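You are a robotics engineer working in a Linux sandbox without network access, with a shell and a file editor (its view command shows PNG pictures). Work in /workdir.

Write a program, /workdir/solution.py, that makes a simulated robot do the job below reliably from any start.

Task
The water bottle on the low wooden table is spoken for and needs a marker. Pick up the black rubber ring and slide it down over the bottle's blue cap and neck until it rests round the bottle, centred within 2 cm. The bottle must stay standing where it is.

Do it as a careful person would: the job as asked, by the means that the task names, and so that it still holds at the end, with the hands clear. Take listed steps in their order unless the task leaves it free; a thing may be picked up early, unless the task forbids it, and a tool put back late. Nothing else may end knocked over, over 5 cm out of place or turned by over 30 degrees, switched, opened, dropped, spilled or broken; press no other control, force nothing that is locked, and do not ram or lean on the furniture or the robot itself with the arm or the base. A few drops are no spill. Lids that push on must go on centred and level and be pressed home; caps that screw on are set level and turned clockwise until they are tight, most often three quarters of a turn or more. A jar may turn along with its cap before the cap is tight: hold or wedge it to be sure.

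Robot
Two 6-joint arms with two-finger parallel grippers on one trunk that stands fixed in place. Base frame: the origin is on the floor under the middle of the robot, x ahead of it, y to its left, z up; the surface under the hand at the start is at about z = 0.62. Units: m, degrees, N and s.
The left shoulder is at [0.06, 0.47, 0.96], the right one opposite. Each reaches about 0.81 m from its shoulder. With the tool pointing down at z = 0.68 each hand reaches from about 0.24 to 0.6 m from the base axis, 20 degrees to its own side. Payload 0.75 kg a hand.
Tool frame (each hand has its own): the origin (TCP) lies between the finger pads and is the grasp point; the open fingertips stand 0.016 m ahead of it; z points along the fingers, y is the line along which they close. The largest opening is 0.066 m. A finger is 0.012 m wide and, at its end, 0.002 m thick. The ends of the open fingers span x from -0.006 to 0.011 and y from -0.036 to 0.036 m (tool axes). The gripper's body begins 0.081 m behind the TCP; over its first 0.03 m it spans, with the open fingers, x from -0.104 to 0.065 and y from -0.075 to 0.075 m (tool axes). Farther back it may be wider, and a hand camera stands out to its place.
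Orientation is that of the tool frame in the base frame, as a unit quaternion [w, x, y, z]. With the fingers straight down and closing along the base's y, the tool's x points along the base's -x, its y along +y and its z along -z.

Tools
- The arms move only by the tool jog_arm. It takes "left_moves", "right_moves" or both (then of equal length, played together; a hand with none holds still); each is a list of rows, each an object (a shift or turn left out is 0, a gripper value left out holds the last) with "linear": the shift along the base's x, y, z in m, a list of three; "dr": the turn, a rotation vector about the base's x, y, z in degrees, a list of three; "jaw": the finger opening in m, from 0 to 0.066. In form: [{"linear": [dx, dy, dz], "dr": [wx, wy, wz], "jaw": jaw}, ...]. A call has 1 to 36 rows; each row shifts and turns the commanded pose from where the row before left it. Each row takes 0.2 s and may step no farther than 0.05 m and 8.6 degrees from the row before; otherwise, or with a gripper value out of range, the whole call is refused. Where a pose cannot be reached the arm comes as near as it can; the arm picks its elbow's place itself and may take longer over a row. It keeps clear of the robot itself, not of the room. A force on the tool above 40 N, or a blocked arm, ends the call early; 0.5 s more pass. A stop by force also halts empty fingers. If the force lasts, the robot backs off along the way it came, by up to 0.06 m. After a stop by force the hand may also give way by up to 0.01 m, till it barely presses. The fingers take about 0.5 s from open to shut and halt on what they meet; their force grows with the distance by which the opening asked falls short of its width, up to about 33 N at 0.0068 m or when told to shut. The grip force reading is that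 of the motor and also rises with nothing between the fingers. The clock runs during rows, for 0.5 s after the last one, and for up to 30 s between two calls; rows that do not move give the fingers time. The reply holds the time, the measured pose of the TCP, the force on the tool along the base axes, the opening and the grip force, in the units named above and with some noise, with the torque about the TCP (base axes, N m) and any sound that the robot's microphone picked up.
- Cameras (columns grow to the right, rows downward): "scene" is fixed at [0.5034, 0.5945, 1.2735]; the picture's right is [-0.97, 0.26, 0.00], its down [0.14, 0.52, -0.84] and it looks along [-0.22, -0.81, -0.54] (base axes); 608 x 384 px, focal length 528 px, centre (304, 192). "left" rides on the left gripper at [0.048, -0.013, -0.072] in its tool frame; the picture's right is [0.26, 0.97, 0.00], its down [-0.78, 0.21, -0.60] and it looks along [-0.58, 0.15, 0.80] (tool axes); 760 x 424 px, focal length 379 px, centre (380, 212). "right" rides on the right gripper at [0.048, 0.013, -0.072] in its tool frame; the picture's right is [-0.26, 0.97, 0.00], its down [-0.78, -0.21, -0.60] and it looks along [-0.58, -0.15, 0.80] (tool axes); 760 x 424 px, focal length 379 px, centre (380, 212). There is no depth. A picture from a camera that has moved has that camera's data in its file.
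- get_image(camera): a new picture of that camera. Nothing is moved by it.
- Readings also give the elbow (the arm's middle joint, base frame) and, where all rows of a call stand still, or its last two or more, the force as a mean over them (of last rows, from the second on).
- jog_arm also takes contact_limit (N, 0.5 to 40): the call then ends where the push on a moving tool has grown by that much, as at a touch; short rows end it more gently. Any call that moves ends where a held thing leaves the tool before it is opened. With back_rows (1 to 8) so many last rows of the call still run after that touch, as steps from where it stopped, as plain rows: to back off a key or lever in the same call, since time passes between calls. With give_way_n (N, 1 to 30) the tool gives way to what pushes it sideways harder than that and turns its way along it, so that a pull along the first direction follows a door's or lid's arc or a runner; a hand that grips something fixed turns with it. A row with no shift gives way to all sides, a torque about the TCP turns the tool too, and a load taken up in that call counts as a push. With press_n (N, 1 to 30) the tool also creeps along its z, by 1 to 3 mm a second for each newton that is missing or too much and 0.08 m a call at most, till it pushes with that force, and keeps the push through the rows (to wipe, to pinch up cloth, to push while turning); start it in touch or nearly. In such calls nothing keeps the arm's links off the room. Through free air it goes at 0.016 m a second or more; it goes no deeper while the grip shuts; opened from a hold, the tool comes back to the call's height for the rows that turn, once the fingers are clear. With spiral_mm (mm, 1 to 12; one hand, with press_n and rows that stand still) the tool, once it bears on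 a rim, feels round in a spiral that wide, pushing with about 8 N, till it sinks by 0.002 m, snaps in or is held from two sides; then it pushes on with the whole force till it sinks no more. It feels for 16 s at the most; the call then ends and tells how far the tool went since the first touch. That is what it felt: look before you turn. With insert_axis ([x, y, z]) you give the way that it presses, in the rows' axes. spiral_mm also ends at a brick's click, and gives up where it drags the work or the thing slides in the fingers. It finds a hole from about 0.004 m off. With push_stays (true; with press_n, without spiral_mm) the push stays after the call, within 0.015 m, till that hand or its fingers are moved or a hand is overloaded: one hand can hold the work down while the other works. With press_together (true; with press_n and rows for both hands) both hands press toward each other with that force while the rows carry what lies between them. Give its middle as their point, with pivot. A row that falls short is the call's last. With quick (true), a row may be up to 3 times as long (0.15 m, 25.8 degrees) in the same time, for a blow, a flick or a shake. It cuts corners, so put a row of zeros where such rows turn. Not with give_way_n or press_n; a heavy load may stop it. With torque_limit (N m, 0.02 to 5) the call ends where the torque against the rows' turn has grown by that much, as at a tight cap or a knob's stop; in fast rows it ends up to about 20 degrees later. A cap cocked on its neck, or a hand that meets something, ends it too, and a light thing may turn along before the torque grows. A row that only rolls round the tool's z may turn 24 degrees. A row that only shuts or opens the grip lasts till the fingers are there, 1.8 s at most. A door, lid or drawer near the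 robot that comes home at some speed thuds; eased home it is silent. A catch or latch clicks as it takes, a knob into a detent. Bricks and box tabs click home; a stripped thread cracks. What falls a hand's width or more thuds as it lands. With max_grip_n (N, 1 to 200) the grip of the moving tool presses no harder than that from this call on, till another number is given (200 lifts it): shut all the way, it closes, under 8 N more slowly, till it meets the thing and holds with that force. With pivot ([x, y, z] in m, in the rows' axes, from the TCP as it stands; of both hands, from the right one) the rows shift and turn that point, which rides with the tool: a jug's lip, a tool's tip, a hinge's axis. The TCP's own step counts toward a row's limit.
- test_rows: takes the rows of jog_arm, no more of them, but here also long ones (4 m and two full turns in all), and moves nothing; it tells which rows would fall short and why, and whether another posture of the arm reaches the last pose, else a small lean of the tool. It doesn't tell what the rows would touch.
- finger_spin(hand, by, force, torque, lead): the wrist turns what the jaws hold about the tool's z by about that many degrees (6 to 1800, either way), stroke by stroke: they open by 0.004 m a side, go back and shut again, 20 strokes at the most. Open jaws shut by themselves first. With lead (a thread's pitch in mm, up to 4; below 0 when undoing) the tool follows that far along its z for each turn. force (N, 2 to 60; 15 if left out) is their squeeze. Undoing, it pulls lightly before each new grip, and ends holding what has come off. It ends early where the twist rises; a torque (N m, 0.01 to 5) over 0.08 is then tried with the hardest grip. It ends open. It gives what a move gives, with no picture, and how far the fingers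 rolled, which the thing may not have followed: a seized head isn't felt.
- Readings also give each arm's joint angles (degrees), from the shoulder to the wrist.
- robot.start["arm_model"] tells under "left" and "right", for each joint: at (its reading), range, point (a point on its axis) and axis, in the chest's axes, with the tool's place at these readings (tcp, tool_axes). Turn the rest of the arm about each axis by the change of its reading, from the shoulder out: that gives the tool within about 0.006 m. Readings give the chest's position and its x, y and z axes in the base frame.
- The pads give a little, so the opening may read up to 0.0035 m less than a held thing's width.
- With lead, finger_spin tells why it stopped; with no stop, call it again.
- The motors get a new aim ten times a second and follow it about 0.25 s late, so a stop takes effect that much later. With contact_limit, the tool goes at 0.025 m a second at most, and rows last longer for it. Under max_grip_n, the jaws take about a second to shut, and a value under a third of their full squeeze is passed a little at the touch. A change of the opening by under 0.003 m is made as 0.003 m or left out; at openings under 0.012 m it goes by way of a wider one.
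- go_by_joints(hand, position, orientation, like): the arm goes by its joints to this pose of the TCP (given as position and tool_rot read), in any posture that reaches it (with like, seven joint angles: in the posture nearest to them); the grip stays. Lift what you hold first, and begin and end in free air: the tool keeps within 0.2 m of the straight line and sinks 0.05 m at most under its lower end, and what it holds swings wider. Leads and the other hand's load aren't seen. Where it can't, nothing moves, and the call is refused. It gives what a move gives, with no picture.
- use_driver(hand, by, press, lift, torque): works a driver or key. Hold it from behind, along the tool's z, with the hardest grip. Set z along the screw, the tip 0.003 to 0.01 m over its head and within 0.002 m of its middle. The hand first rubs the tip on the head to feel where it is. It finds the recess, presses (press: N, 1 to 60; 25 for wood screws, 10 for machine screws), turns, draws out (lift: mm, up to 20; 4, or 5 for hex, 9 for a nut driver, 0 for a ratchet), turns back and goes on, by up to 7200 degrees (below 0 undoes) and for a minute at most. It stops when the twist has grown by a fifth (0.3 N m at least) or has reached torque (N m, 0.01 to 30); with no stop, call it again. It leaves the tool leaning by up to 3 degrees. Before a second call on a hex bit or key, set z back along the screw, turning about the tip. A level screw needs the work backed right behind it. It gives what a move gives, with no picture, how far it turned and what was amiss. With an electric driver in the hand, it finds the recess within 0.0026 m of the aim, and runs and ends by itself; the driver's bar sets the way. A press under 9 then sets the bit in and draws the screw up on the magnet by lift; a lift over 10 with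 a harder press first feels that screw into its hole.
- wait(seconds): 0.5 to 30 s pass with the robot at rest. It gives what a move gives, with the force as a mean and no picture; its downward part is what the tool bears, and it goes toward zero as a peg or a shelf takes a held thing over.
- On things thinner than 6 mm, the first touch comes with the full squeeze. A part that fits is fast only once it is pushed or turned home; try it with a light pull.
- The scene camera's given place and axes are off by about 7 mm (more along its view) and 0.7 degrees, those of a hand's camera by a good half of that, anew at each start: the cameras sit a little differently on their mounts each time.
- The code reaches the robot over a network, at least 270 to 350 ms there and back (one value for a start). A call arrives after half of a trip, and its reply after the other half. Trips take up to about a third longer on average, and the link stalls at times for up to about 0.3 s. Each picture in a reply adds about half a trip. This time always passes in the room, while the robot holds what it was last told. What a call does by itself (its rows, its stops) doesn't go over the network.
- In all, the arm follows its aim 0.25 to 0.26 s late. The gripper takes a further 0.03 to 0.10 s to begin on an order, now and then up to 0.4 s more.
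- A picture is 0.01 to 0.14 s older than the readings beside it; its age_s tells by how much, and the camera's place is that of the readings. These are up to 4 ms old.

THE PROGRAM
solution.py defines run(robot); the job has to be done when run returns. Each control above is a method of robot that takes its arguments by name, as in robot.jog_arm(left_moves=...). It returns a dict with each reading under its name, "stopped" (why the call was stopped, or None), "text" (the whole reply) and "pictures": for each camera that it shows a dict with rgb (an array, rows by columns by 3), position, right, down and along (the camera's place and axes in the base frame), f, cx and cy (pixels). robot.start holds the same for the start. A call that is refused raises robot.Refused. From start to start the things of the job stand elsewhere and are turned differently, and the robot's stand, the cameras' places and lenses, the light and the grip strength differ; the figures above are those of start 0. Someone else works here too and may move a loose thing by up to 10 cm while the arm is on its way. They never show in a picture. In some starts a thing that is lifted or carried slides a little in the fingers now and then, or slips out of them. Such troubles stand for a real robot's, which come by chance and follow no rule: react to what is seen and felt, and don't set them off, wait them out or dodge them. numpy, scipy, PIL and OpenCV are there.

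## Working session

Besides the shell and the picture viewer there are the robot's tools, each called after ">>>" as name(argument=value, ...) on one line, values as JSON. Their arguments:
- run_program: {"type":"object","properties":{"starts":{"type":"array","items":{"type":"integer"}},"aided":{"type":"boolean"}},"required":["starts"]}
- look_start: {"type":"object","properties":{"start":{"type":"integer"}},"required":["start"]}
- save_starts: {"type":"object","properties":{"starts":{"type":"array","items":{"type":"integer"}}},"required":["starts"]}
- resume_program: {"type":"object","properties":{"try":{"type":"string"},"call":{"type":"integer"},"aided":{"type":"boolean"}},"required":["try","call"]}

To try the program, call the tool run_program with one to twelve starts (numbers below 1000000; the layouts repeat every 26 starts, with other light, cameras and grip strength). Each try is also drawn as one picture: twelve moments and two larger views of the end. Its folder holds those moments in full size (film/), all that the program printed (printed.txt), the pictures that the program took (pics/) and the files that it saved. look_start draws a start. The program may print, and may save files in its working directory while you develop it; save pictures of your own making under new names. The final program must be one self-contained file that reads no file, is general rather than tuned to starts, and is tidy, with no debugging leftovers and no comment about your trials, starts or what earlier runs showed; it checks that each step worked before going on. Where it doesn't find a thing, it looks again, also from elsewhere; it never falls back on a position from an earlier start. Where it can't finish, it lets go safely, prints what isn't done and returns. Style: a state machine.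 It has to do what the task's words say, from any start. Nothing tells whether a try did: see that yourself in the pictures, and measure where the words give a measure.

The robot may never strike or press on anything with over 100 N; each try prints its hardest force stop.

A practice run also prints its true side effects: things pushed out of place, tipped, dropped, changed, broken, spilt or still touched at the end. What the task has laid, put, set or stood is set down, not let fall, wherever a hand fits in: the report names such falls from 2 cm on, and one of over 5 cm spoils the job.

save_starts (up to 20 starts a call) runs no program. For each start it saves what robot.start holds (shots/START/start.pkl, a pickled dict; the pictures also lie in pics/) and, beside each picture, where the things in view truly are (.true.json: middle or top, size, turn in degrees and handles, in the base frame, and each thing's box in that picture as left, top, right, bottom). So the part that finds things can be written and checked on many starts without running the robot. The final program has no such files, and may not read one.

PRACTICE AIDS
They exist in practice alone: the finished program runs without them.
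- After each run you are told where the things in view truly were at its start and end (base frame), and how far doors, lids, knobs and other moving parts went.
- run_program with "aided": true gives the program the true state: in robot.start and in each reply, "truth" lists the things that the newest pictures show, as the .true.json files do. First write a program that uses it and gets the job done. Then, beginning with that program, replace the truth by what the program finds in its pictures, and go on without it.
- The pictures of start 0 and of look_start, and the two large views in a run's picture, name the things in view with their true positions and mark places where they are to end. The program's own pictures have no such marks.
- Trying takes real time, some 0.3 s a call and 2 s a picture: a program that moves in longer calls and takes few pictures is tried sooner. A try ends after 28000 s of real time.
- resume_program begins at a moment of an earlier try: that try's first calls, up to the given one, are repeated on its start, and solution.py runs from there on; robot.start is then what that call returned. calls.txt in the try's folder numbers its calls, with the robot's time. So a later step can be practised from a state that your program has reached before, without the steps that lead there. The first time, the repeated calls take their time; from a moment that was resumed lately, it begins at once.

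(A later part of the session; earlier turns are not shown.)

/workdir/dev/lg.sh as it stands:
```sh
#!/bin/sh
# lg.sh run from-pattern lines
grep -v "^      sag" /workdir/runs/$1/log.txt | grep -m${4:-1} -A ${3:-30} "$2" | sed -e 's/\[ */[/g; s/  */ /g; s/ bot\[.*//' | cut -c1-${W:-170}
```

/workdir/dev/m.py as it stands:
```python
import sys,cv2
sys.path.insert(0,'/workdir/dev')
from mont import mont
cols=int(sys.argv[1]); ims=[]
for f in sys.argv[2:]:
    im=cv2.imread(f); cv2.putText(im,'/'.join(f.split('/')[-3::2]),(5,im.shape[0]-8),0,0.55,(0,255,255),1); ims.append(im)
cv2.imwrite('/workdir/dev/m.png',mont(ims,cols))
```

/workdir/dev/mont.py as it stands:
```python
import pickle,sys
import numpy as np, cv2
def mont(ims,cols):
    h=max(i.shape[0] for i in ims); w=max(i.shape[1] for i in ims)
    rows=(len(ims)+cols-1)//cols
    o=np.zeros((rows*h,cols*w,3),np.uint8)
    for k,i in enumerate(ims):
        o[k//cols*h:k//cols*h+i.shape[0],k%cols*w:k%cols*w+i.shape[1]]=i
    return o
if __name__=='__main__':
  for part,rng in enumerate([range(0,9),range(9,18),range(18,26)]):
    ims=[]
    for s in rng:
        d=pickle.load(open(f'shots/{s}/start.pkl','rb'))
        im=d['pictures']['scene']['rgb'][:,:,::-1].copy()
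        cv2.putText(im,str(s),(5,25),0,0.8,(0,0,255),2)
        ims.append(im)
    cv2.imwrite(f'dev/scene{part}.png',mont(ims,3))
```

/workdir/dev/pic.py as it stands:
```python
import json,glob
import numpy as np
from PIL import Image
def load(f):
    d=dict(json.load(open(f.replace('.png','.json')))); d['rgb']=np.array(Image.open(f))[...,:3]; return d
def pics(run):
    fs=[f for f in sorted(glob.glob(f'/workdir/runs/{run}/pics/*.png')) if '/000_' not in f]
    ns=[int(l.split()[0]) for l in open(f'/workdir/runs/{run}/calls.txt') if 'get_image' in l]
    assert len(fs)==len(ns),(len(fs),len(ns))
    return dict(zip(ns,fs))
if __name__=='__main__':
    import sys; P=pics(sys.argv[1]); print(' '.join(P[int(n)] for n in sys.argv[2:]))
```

```bash
cd /workdir; sh_() { grep -v "^      sag" runs/$1/log.txt | grep -B${3:-14} -A${4:-4} "$2" | sed -e 's/\[ */[/g; s/  */ /g; s/ bot\[.*//' | cut -c1-${W:-200}; }; echo "--- 26"; sh_ 040_start26 "passed its limit" 34 4; echo "--- 34"; sh_ 040_start34 "passed its limit" 24 5
```

```text
--- 26
 mv #4 l n11 to [329.31 32.94 894.12] err [-1.97 3.09 -5.84] dq [0.24 -0.06 1.1 -0.8 -0.75 0.8 ] load [-0.24 0.06 -1.14 0.7 0.64 -0.67] F [0.6, 1.9, 4.3] e2.39 op 49.9
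 mv #6 l n6 to [330.36 27.78 798.08] err [-1.18 -2. 0.58] dq [-0.27 0.05 -0.17 0.25 0.01 -0.25] load [0.05 0. -0.97 0.44 0.63 -0.41] F [0.8, -4.0, 5.9] e2.52 op 49.9
 mv #8 l n8 to [330.65 35.27 669.37] err [-0.88 5.41 -2.82] dq [0.12 -0.12 1.2 1.68 -0.71 -1.83] load [-0.08 0.13 -2.17 -1.23 1.34 1.41] F [-5.9, 11.0, 9.4] e1.00 op 49.9
 ring #10 [-23.64 -44.71 168.04] base [364.16 -2.92 610.65] n [2.23 -2. ] sh -0.000 sl 0.0 q 0.54 ring[0.362, 0.0, 0.623] t0
Setback: the plan does not suit the place where the ring truly lies.
 mv #12 l n13 to [328.29 26.19 899.5 ] err [-2.88 -3.6 -0.44] dq [-0.04 0.52 -1. -1.51 0.72 1.79] load [-0.04 -0.39 -1.17 0.42 0.62 -0.6 ] F [-0.9, 0.0, -9.7] e2.16 op 49.9
 offset [4.07 -20.56 -3.8 ]
== choose #12 t=23.7 ring[0.362, 0.0, 0.623] t0
 plan [368.57 -7.06 618.7 ] [517.11 4.52 845. ] Plan(cost=np.float64(8.387386743938496), side='right', pick=Approach(cost=np.float64(1.7537141035720378), yaw=np.float64(86.32291961580947), tilt=np.flo
== approach #12 t=23.7 ring[0.362, 0.0, 0.623] t0
 mv #13 l n32 to [329.2 840.84 974.61] err [-0.87 0.98 4.6 ] dq [0.36 0.16 -1.12 -0.47 1.2 0.19] load [-0.41 -0.55 -0.05 0.82 -0.58 -0.78] F [-11.2, -16.9, -6.9] e1.55 op 49.9
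 jaw (0.05,) 0.0499 0.0 ring[0.362, 0.0, 0.623] t0
 mv #16 r n41 to [364.86 -50.49 898.5 ] err [-0.81 -2.35 -1.44] dq [-0.3 0.27 -0.34 0.19 1.32 -0.52] load [0.63 -0.67 0.45 -1.24 -1.77 0.87] F [-9.3, -11.4, 0.8] e2.48 op 49.9
 mv #18 r n7 to [364.53 -48.36 796.15] err [-1.32 -0.36 1.91] dq [-0.01 -0.27 0.02 -0.03 0.57 -0.08] load [0.62 -0.4 0.43 -1.21 -2.34 0.96] F [2.1, 1.5, 7.0] e2.09 op 49.9
 mv #20 r n11 to [363.33 -53. 663.09] err [-2.61 -4.85 -1.85] dq [-0.02 -0.28 1.03 -0.1 -0.43 -0.12] load [0.63 -0.12 -0.6 -1.11 -1.91 1.08] F [-6.4, -5.6, 9.2] e0.75 op 49.9
 ring #22 [8.7 -30.77 169.39] base [364.77 4.09 616.39] n [-2.91 0.03] sh 0.000 sl -0.0 q 1.00 ring[0.362, 0.0, 0.623] t0
 offset [-5.89 -11.73 0.6 ]
== close_in #22 t=50.1 ring[0.362, 0.0, 0.623] t0
 step [-4.48 40.92 -24.1 ]
 mv #23 r n6 to [357.03 -12.2 637.67] err [-0.69 -0.11 -1.17] dq [-0.01 0.14 0.12 1.33 -0.11 -1.63] load [0.63 -0.25 -0.72 -2.43 -1.8 2.71] F [-4.3, -6.6, 8.7] e0.30 op 49.9
 ring #24 [-8.14 -22.69 123.77] base [366.43 4.34 617.49] n [-0.27 0.69] sh 0.000 sl 0.0 q 0.99 ring[0.362, 0.0, 0.623] t0
 step [6.08 10.22 -8.75]
 mv #25 r n5 to [363.88 -0.71 629.57] err [0.83 0.93 0.55] dq [0.01 0.03 -0.18 -0.07 -0.06 -0.04] load [0.62 -0.28 -0.54 -2.37 -1.84 2.74] F [-8.8, -9.8, 9.0] e0.39 op 49.9
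 ring #26 [-4.66 -21.24 108.89] base [367.31 4.24 617.58] n [0.18 0.03] sh 0.000 sl 0.0 q 0.99 ring[0.362, 0.0, 0.623] t0
 step [0.36 1.5 -4.08]
 mv #27 r n1 to [362.56 -1.2 626.08] err [-1.14 -0.99 0.58] dq [-0.02 -0.26 0.54 1.1 -0.14 -1. ] load [0.64 -0.03 -1.08 -3.47 -1.7 3.74] F [-6.2, -7.8, 11.0] e0.37 op 49.9
 ring #28 [-5.26 -17.45 108.1 ] base [367.26 4.23 617.61] n [-0.11 0.09] sh 0.000 sl 0.0 q 0.99 ring[0.362, 0.0, 0.623] t0
 step [1.67 3.05 -1.81]
 mv #29 r n1 to [364.31 0.76 625.18] err [0.79 0.1 0.91] dq [-0.03 -0.09 -0.06 -0.5 0.04 0.2 ] load [0.67 0.07 -1.02 -2.96 -1.74 3.54] F [-9.5, -13.2, 14.1] e0.38 op 50.2
 ring #30 [-4.28 -17.51 105.49] base [367.64 4.32 617.57] n [-0.05 -0.1 ] sh 0.000 sl 0.0 q 0.96 ring[0.362, 0.0, 0.623] t0
 step [0.3 1.15 -0.96]
 mv #31 r n1 to [364.92 1.63 624.99] err [0.5 0.23 0.78] dq [-0.01 -0.08 -0.01 -0.19 -0.02 0.1 ] load [0.68 0.15 -1.01 -2.77 -1.72 3.44] F [-11.1, -17.5, 17.1] e0.38 op 50.6
 ring #32 [-3.93 -17.96 104.43] base [367.7 3.85 617.94] n [0.05 0.13] sh 0.000 sl 0.0 q 0.93 ring[0.362, 0.0, 0.623] t0
== grip #32 t=61.2 ring[0.362, 0.0, 0.623] t0
Setback: the right arm was stopped: stopped in row 1 (right hand): the force on the tool passed its limit at 52 N (the readings are from after the stop); the commanded pose is now the measured one.
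== recover #33 t=62.9 ring[0.357, 0.001, 0.623] t0
 jaw (0.05,) 0.0499 0.1 ring[0.357, 0.001, 0.623] t0
 mv #36 r n8 to [355.51 -38.47 666.55] err [-0.45 0.71 -2.83] dq [0.12 0.47 -0.32 0.02 -0.12 0.42] load [0.13 -0.48 0.39 0.13 0.24 -0.3 ] F [7.9, 10.7, -12.4] e0.31 op 49.9
 mv #37 r n17 to [356.78 -35.94 897.52] err [0.94 3.31 -2.45] dq [0.06 1.06 -1.35 0. 0.97 -0.44] load [0.06 -1.54 1.74 0.24 -0.73 -0.02] F [0.5, 0.2, -8.2] e2.48 op 49.9
--- 34
== survey #37 t=61.7 ring[0.301, 0.023, 0.623] t0
== choose #38 t=61.7 ring[0.301, 0.023, 0.623] t0
 plan [300.46 32.36 620.58] [270.49 253.38 845. ] Plan(cost=np.float64(0.16024144867917897), side='left', pick=Approach(cost=np.float64(0.13774144867917898), yaw=np.float64(-46.22899134811011), tilt=n
== approach #38 t=61.7 ring[0.301, 0.023, 0.623] t0
 mv #40 r n36 to [331.84 -841.98 974.84] err [1.62 -1.67 4.9 ] dq [0.04 -0.6 0.02 -0.02 -0.78 0. ] load [0.56 -0.47 0.39 -1.28 -0.79 0.85] F [-9.5, 13.5, -4.1] e1.87 op 49.9
 jaw (0.05,) 0.0499 0.0 ring[0.301, 0.023, 0.623] t0
 mv #43 l n42 to [290.71 41.32 898.51] err [-1.31 0.02 -1.47] dq [-0.31 -0.19 0.61 0.44 -0.6 -0.83] load [0.02 -0.12 -1.04 -0. 0.4 0.24] F [-10.6, 19.8, -3.1] e1.61 op 49.9
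 mv #45 l n6 to [292.93 39.64 803.59] err [0.88 -1.47 2.11] dq [-0.07 -0.39 0.26 0.21 -0.66 -0.41] load [0.07 0.28 -1.3 -0.18 1.06 0.58] F [1.5, -4.0, 5.6] e1.92 op 49.9
 mv #47 l n8 to [290.49 44.99 679.16] err [-1.32 3.62 -2.04] dq [0.15 -0.08 0.72 -0.26 -0.24 0.57] load [-0.09 0.36 -2.03 0.1 1.3 -0.2 ] F [-7.6, 14.5, 6.5] e1.93 op 49.9
 tips #49 [2.67 -16.3 93.49] base [286.12 50.03 684.26] n [-3.57 0.75] sh 0.050 sl 2.9 q 0.68 ring[0.301, 0.023, 0.623] t0
 ring #50 [-20.05 -31. 169.4 ] base [300.09 15.66 612.72] n [-1.28 2.24] sh 0.000 sl 0.0 q 0.41 ring[0.301, 0.023, 0.623] t0
 ring #50 [-18.68 -29.77 163.29] base [298.75 18.02 618.5 ] n [-1.34 2.06] sh 0.000 sl 0.0 q 0.93 ring[0.301, 0.023, 0.623] t0
 offset [-10.86 -12.5 -11.49]
== close_in #50 t=89.6 ring[0.301, 0.023, 0.623] t0
 step [6.87 -25.21 -40.79]
 mv #51 l n6 to [295.87 20.97 636.73] err [-1.32 0.81 -2.11] dq [-0.11 0.22 0.03 0.06 -0.03 -0.17] load [0.02 0.14 -2.06 0. 1.33 -0.03] F [-9.0, 19.0, 8.9] e1.59 op 49.9
 ring #52 [1.15 -24.68 117.56] base [296.55 21.3 617.1 ] n [-0.25 0.54] sh 0.000 sl 0.0 q 0.96 ring[0.301, 0.023, 0.623] t0
 step [3.32 -2.7 -16.22]
 mv #53 l n3 to [298.91 20.74 621.45] err [-0.28 2.3 0.81] dq [-0.02 -0.28 0.43 0.42 0.18 -0.44] load [0.04 0.41 -2.49 -0.3 1.14 0.41] F [-9.5, 17.0, 9.7] e1.30 op 49.9
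 ring #54 [0.93 -18.84 102.73] base [296.58 21.8 616.98] n [0.02 0.24] sh 0.000 sl 0.0 q 0.86 ring[0.301, 0.023, 0.623] t0
 step [1.37 -3.09 -7.41]
 mv #55 l n1 to [299.24 20.08 617.17] err [0.06 0.13 3.17] dq [0.01 -0.68 0.77 -0. -0.43 0.3 ] load [0.05 1.09 -3.26 -0.3 1.58 0.11] F [-10.8, 21.6, 15.7] e1.11 op 49.9
 ring #56 [0.92 -16.37 99.48] base [296.76 21.88 617.26] n [0.09 -0.06] sh -0.000 sl 0.0 q 0.81 ring[0.301, 0.023, 0.623] t0
 step [1.47 -2.7 -4.75]
Setback: the left arm was stopped: stopped in row 2 (left hand): the force on the tool passed its limit at 40 N (the readings are from after the stop); the commanded pose is now the measured one.
== recover #57 t=99.5 ring[0.301, 0.023, 0.623] t0
 jaw (0.05,) 0.0495 0.0 ring[0.301, 0.023, 0.623] t0
 mv #60 l n7 to [292.66 25.5 666.86] err [0.1 0.38 -4.78] dq [-0.05 0.93 -0.88 0.28 0.55 0.03] load [0.05 -0.93 0.87 -0.16 -0.68 0.26] F [6.7, -11.6, -12.1] e1.78 op 49.9
 mv #61 l n13 to [292.44 21.83 897.83] err [-0.09 -3.12 -2.18] dq [-0.11 0.79 -0.93 -0.18 0.28 0.12] load [0.14 -1.72 1.8 0.06 -0.96 0.34] F [-1.9, 2.1, -10.2] e1.48 op 49.9
== survey #61 t=107.8 ring[0.301, 0.023, 0.623] t0
```

```bash
cd /workdir; W=190 sh dev/lg.sh 040_start109 "== grip" 66
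```

```text
== grip #24 t=35.0 ring[0.381, -0.137, 0.623] t0
Setback: the right arm was stopped: stopped in row 3 (right hand): the held thing left the tool; the commanded pose is now the measured one.
== recover #25 t=37.2 ring[0.386, -0.134, 0.623] t0
 jaw (0.05,) 0.05 0.1 ring[0.386, -0.134, 0.623] t0
 mv #28 r n8 to [361.24 -145.8 674. ] err [0.4 0.96 -1.98] dq [0.1 0.41 -0.35 -0.26 -0.05 0.52] load [-0.03 -0.41 0.34 0.37 -0.35 -0.8 ] F [10.4, 10.9, -12.8] e1.74 op 50.0
 mv #29 r n13 to [363.09 -145.19 897.71] err [2.4 1.56 -2.29] dq [-0.22 0.84 -0.85 0.32 0.34 0.05] load [0.2 -1.25 1.19 -0.01 -0.69 -0.71] F [-0.5, -1.3, -10.3] e2.60 op 50.0
== survey #29 t=46.1 ring[0.386, -0.134, 0.623] t0
== choose #30 t=46.1 ring[0.386, -0.134, 0.623] t0
 plan [381.4 -127.71 618.45] [460.34 121.62 845. ] Plan(cost=np.float64(6.09593391371277), side='right', pick=Approach(cost=np.float64(0.7005002685032276), yaw=np.float64(1.8119800955204965)
== approach #30 t=46.1 ring[0.386, -0.134, 0.623] t0
 jaw (0.05,) 0.05 0.0 ring[0.386, -0.134, 0.623] t0
 mv #32 r n15 to [351.86 -127.28 904.03] err [2.55 1.51 3.99] dq [0.17 -0.01 -0.63 -0.85 0.38 -0.35] load [0.03 -1.24 1.82 0.84 -0.93 -0.36] F [11.0, 15.0, -1.5] e2.54 op 50.0
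 mv #34 r n7 to [347.32 -131.92 798.49] err [-1.75 -3.09 1.46] dq [0.06 -0.51 0.58 -0.16 0.33 0.34] load [-0.03 -0.73 1.24 1. -1.26 -0.7 ] F [0.8, 4.3, 6.5] e2.21 op 50.0
 mv #36 r n8 to [345.51 -134.16 672.08] err [-3.45 -5.29 0.93] dq [-0.03 -0.63 1.16 0.21 0.03 -0.24] load [-0. -0.1 0.08 0.79 -1.29 -0.46] F [-8.1, -10.6, 8.4] e1.67 op 50.0
 ring #38 [14.96 -31. 166.47] base [392.45 -124.61 618.44] n [-0.37 0.01] sh 0.000 sl 0.0 q 1.00 ring[0.386, -0.134, 0.623] t0
 offset [0.74 17.76 0.2 ]
== close_in #38 t=59.5 ring[0.386, -0.134, 0.623] t0
 step [33.29 9.07 -29.62]
 mv #39 r n6 to [378.39 -124.3 640.97] err [-0.21 0.8 -1.44] dq [0.03 0.29 -0.32 0.35 0.05 0.05] load [-0.03 -0.39 0.4 0.5 -1.33 -0.31] F [-9.8, -11.5, 9.8] e1.60 op 50.0
 ring #40 [-3.18 -22.92 123.93] base [392.99 -128.19 617.93] n [-0.03 0.14] sh 0.000 sl 0.0 q 1.00 ring[0.386, -0.134, 0.623] t0
 step [9.18 -4.11 -11.72]
 mv #41 r n3 to [386.16 -128.3 629.28] err [-1.32 0.04 0.04] dq [0.06 -0.07 0.1 0.48 0.03 0.09] load [-0.1 -0.32 0.3 0.02 -1.37 -0.26] F [-9.2, -10.7, 10.2] e1.52 op 50.0
 ring #42 [-1.02 -18.46 110.51] base [392.52 -128.85 617.89] n [-0.15 -0.01] sh 0.000 sl 0.0 q 1.00 ring[0.386, -0.134, 0.623] t0
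 step [3.95 -0.72 -4.96]
 mv #43 r n1 to [388.45 -130.71 623.68] err [0.16 -0.99 -0.64] dq [0.02 0.06 0.18 -0.8 -0.11 0.4 ] load [-0.11 -0.37 0.13 0.83 -1.26 -0.66] F [-8.5, -11.2, 9.7] e1.51 op 50.0
 ring #44 [0.01 -15.81 104.61] base [392.09 -129.15 618.08] n [-0.05 0.03] sh 0.000 sl 0.0 q 1.00 ring[0.386, -0.134, 0.623] t0
 step [2.38 1.45 -1.02]
 mv #45 r n1 to [389.63 -129.33 623.07] err [-0.3 0.5 0.42] dq [0. -0.07 -0.03 0.41 0.01 -0. ] load [-0.12 -0.31 0.15 0.42 -1.27 -0.66] F [-10.8, -13.0, 12.3] e1.51 op 50.3
 ring #46 [-0.96 -15.72 103.66] base [392.24 -129.29 617.71] n [0.06 -0.03] sh 0.000 sl 0.0 q 1.00 ring[0.386, -0.134, 0.623] t0
 step [1.37 -0.09 -0.78]
 mv #47 r n1 to [389.74 -129.24 623.08] err [-0.76 0.29 0.78] dq [0.09 -0.16 0.16 -0. -0.01 0. ] load [-0.21 -0.15 -0.01 0.42 -1.26 -0.66] F [-12.6, -13.4, 13.3] e1.51 op 50.3
 ring #48 [-1.01 -15.71 103.58] base [392.27 -129.3 617.76] n [0.12 0.07] sh 0.000 sl -0.0 q 1.00 ring[0.386, -0.134, 0.623] t0
 step [1.28 -0.19 -0.73]
 mv #49 r n1 to [389.78 -129.22 623.08] err [-0.8 0.26 0.74] dq [0.1 -0.15 0.16 0. 0. 0. ] load [-0.31 0.01 -0.17 0.42 -1.26 -0.66] F [-12.9, -12.6, 13.7] e1.51 op 50.3
 ring #50 [-1.01 -15.71 103.54] base [392.28 -129.27 617.79] n [0.06 -0.04] sh 0.000 sl 0.0 q 1.00 ring[0.386, -0.134, 0.623] t0
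== grip #50 t=72.9 ring[0.386, -0.134, 0.623] t0
 jaw (0.0265,) 0.0252 4.3 ring[0.387, -0.135, 0.623] t2
 ring #52 [-1.17 -16.24 103.51] base [394.04 -129.95 617.89] n [-0.09 -0.02] sh 0.285 sl 0.9 q 0.91 ring[0.387, -0.135, 0.623] t2
== lift #52 t=75.8 ring[0.387, -0.135, 0.623] t2
 mv #54 r n8 to [361.27 -122.84 672.59] err [2.91 2.83 -2.82] dq [-0.25 0.76 -1.03 0.63 -0.14 -0.73] load [0.07 -0.91 1.16 -0.01 -1.47 -0.26] F [8.5, 12.2, -12.3] e1.79 op 27.5
 mv #55 r n13 to [360.7 -125.28 898.21] err [2.12 0.54 -1.81] dq [0.07 0.35 -0.01 -0.81 -0.42 0.2 ] load [-0.01 -1.26 1.17 0.7 -1.05 -0.25] F [-0.4, -1.6, -10.5] e2.60 op 27.5
 ring #56 [-1.17 -16.24 103.51] base [362.78 -125.44 892.83] n [-0.6 0.14] sh 0.285 sl 0.9 q 0.00 ring[0.38, -0.133, 0.623] t0
 ring #56 [-1.17 -16.24 103.51] base [362.78 -125.44 892.83] n [-0.6 0.14] sh 0.285 sl 0.9 q 0.00 ring[0.38, -0.133, 0.623] t0
 ring #56 [0.46 -7.28 67.23] base [339.02 -120.84 921.34] n [-26.24 -0.84] sh 0.285 sl 0.9 q 0.04 ring[0.38, -0.133, 0.623] t0
 ring #56 [-1.17 -16.24 103.51] base [362.78 -125.44 892.83] n [19.02 0.85] sh 0.285 sl 0.9 q 0.00 ring[0.38, -0.133, 0.623] t0
 ring #56 [0.41 -6.88 67.05] base [339.08 -120.94 921.77] n [-40.03 -1.4 ] sh 0.285 sl 0.9 q 0.04 ring[0.38, -0.133, 0.623] t0
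 ring #56 [-1.17 -16.24 103.51] base [362.78 -125.44 892.83] n [40.06 1.56] sh 0.285 sl 0.9 q 0.00 ring[0.38, -0.133, 0.623] t0
Setback: the ring has left the fingers.
== recover #56 t=83.3 ring[0.38, -0.133, 0.623] t0
== survey #56 t=83.3 ring[0.38, -0.133, 0.623] t0
== choose #57 t=83.3 ring[0.38, -0.133, 0.623] t0
 plan [384.74 -123.24 622.7 ] [469.49 124.33 845. ] Plan(cost=np.float64(5.14566800281872), side='right', pick=Approach(cost=np.float64(0.16009094947017732), yaw=np.float64(46.88741840641391
== approach #57 t=83.3 ring[0.38, -0.133, 0.623] t0
 jaw (0.05,) 0.0496 0.1 ring[0.38, -0.133, 0.623] t0
 mv #59 r n15 to [367.81 -141.34 899.32] err [0.29 0.05 -0.69] dq [-0.24 -0.25 0.58 0.54 -0.95 0.25] load [0.23 -1.04 1.14 -0.04 -0.76 -0.3 ] F [-8.6, -8.5, 0.1] e2.59 op 49.6
 mv #61 r n6 to [367.74 -142.03 803.71] err [0.09 -0.54 3.08] dq [-0.06 -0.71 0.61 -0.01 -0.58 -0.13] load [0.28 -0.33 0.53 0.08 -0.18 -0.26] F [2.9, 3.7, 7.0] e2.29 op 49.6
 mv #63 r n8 to [363.07 -145.04 679.41] err [-4.4 -3.35 0.23] dq [0.12 -0.54 1.19 -0.03 -0.38 -0.19] load [0.15 0.21 -0.67 0.2 0.2 -0.18] F [-8.4, -9.9, 6.6] e1.42 op 49.6
 ring #65 [4.4 -42.21 161.16] base [379.55 -125.02 615.42] n [0.03 -0.19] sh 0.000 sl -0.0 q 1.00 ring[0.38, -0.133, 0.623] t0
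 offset [-5.38 14.52 -2.78]
== close_in #65 t=97.7 ring[0.38, -0.133, 0.623] t0
 step [8.22 10.8 -35.62]
 mv #66 r n5 to [371.48 -135.29 642.61] err [0.23 -0.85 -1.18] dq [-0.04 0.25 -0.32 -0.17 0.48 -0.28] load [0.2 -0.05 -0.35 0.44 -0.28 -0.15] F [-8.0, -10.5, 9.5] e1.23 op 49.6
 ring #67 [1.18 -23.79 126.57] base [380.29 -125.77 615.29] n [0.14 -0.01] sh 0.000 sl 0.0 q 1.00 ring[0.38, -0.133, 0.623] t0
 step [5.28 5.54 -14.3 ]
 mv #68 r n3 to [375.45 -130.48 627.32] err [-1.28 -0.7 -0.99] dq [0.06 0.05 0.18 0. -0.09 0.89] load [0.14 -0.1 -0.53 0.3 -0.07 -0.85] F [-9.4, -10.2, 8.7] e1.16 op 49.6
 ring #69 [-0.6 -17.07 111.73] base [380.79 -126.04 615.65] n [0.12 0.13] sh 0.000 sl 0.0 q 1.00 ring[0.38, -0.133, 0.623] t0
 step [3.75 2.61 -5.23]
```

```bash
cd /workdir; for r in runs/040*; do echo "$r"; grep "^   tips" $r/log.txt | sed -e 's/\[ */[/g; s/  */ /g; s/ base.*\] n / n /; s/ ring.*//' | tr '\n' ';' | cut -c1-330; echo; done; python3 dev/m.py 2 runs/040_start109/pics/000_right.png runs/040_start26/pics/000_right.png runs/040_start34/pics/000_left.png $(python3 dev/pic.py 040_start34 49)  $(python3 dev/pic.py 040_start109 50)  $(python3 dev/pic.py 040_start26 32)
```

```text
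runs/040_start109
 tips #0 [-2.08 -15.25 99.87] n [-0.37 1.06] sh 0.066 sl 3.8 q 0.97; tips #0 [-0.56 -15.29 104.47] n [-0.8 -0.13] sh 0.066 sl 3.8 q 1.00;

runs/040_start26
 tips #0 [1.9 -17.36 104.3 ] n [-0.09 0.62] sh 0.066 sl 3.8 q 1.00; tips #0 [-3.19 -15.37 107.11] n [-0.67 -0.7 ] sh 0.066 sl 3.8 q 1.00;

runs/040_start27
 tips #0 [-4.91 -14.01 101.87] n [-0.46 0.69] sh 0.066 sl 3.8 q 1.00; tips #0 [0.54 -17.02 98.99] n [-0.15 -0.73] sh 0.066 sl 3.8 q 1.00;

runs/040_start28
 tips #0 [1.37 -18.03 107.89] n [-0.47 0.38] sh 0.066 sl 3.8 q 1.00; tips #0 [-2.12 -18.71 91.65] n [-0.62 -0.52] sh 0.066 sl 3.8 q 1.00;

runs/040_start29
 tips #0 [1.29 -18.04 92.86] n [-0.03 1.03] sh 0.066 sl 3.8 q 1.00; tips #0 [2.31 -15.68 102.5 ] n [-0.6 -0.97] sh 0.066 sl 3.8 q 1.00;

runs/040_start30
 tips #0 [0.64 -19.25 88.8 ] n [-0.15 -0.15] sh 0.066 sl 3.8 q 1.00; tips #0 [-2.87 -14.33 102.16] n [-0.31 -1.15] sh 0.066 sl 3.8 q 1.00;

runs/040_start32
 tips #0 [-0.9 -17.72 99.29] n [-0.49 0.61] sh 0.066 sl 3.8 q 0.93; tips #0 [-1.79 -13.6 91.67] n [-0.19 -1.77] sh 0.066 sl 3.8 q 0.99;

runs/040_start33
 tips #0 [-5.13 -15.21 97.54] n [-0.6 0.73] sh 0.066 sl 3.8 q 1.00; tips #0 [1.99 -16.25 101.66] n [-0.23 -1.04] sh 0.066 sl 3.8 q 1.00;

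runs/040_start34
 tips #0 [4.1 -17.31 101.46] n [-1.05 1.08] sh 0.066 sl 3.8 q 0.53; tips #0 [-2.64 -13.9 108.46] n [-0.04 -0.55] sh 0.066 sl 3.8 q 1.00; tips #49 [2.67 -16.3 93.49] n [-3.57 0.75] sh 0.050 sl 2.9 q 0.68; tips #70 [4.55 -18.03 100.52] n [-2.35 1.43] sh 0.050 sl 2.9 q 1.00;

runs/040_start35
 tips #0 [0.83 -19. 101.23] n [0.03 0.32] sh 0.066 sl 3.8 q 0.99; tips #0 [0.27 -16.29 108.23] n [-0.04 -0.23] sh 0.066 sl 3.8 q 1.00;

runs/040_start36
 tips #0 [1.38 -16.75 89.91] n [-0.28 -0.13] sh 0.066 sl 3.8 q 0.97; tips #0 [-3.62 -12.45 99. ] n [-0.48 -0.47] sh 0.066 sl 3.8 q 1.00;

runs/040_start83
 tips #0 [2.89 -14.97 100.97] n [-0.14 0.08] sh 0.066 sl 3.8 q 1.00; tips #0 [-3.94 -9.11 91.89] n [-0.4 -0.7] sh 0.066 sl 3.8 q 1.00;
```

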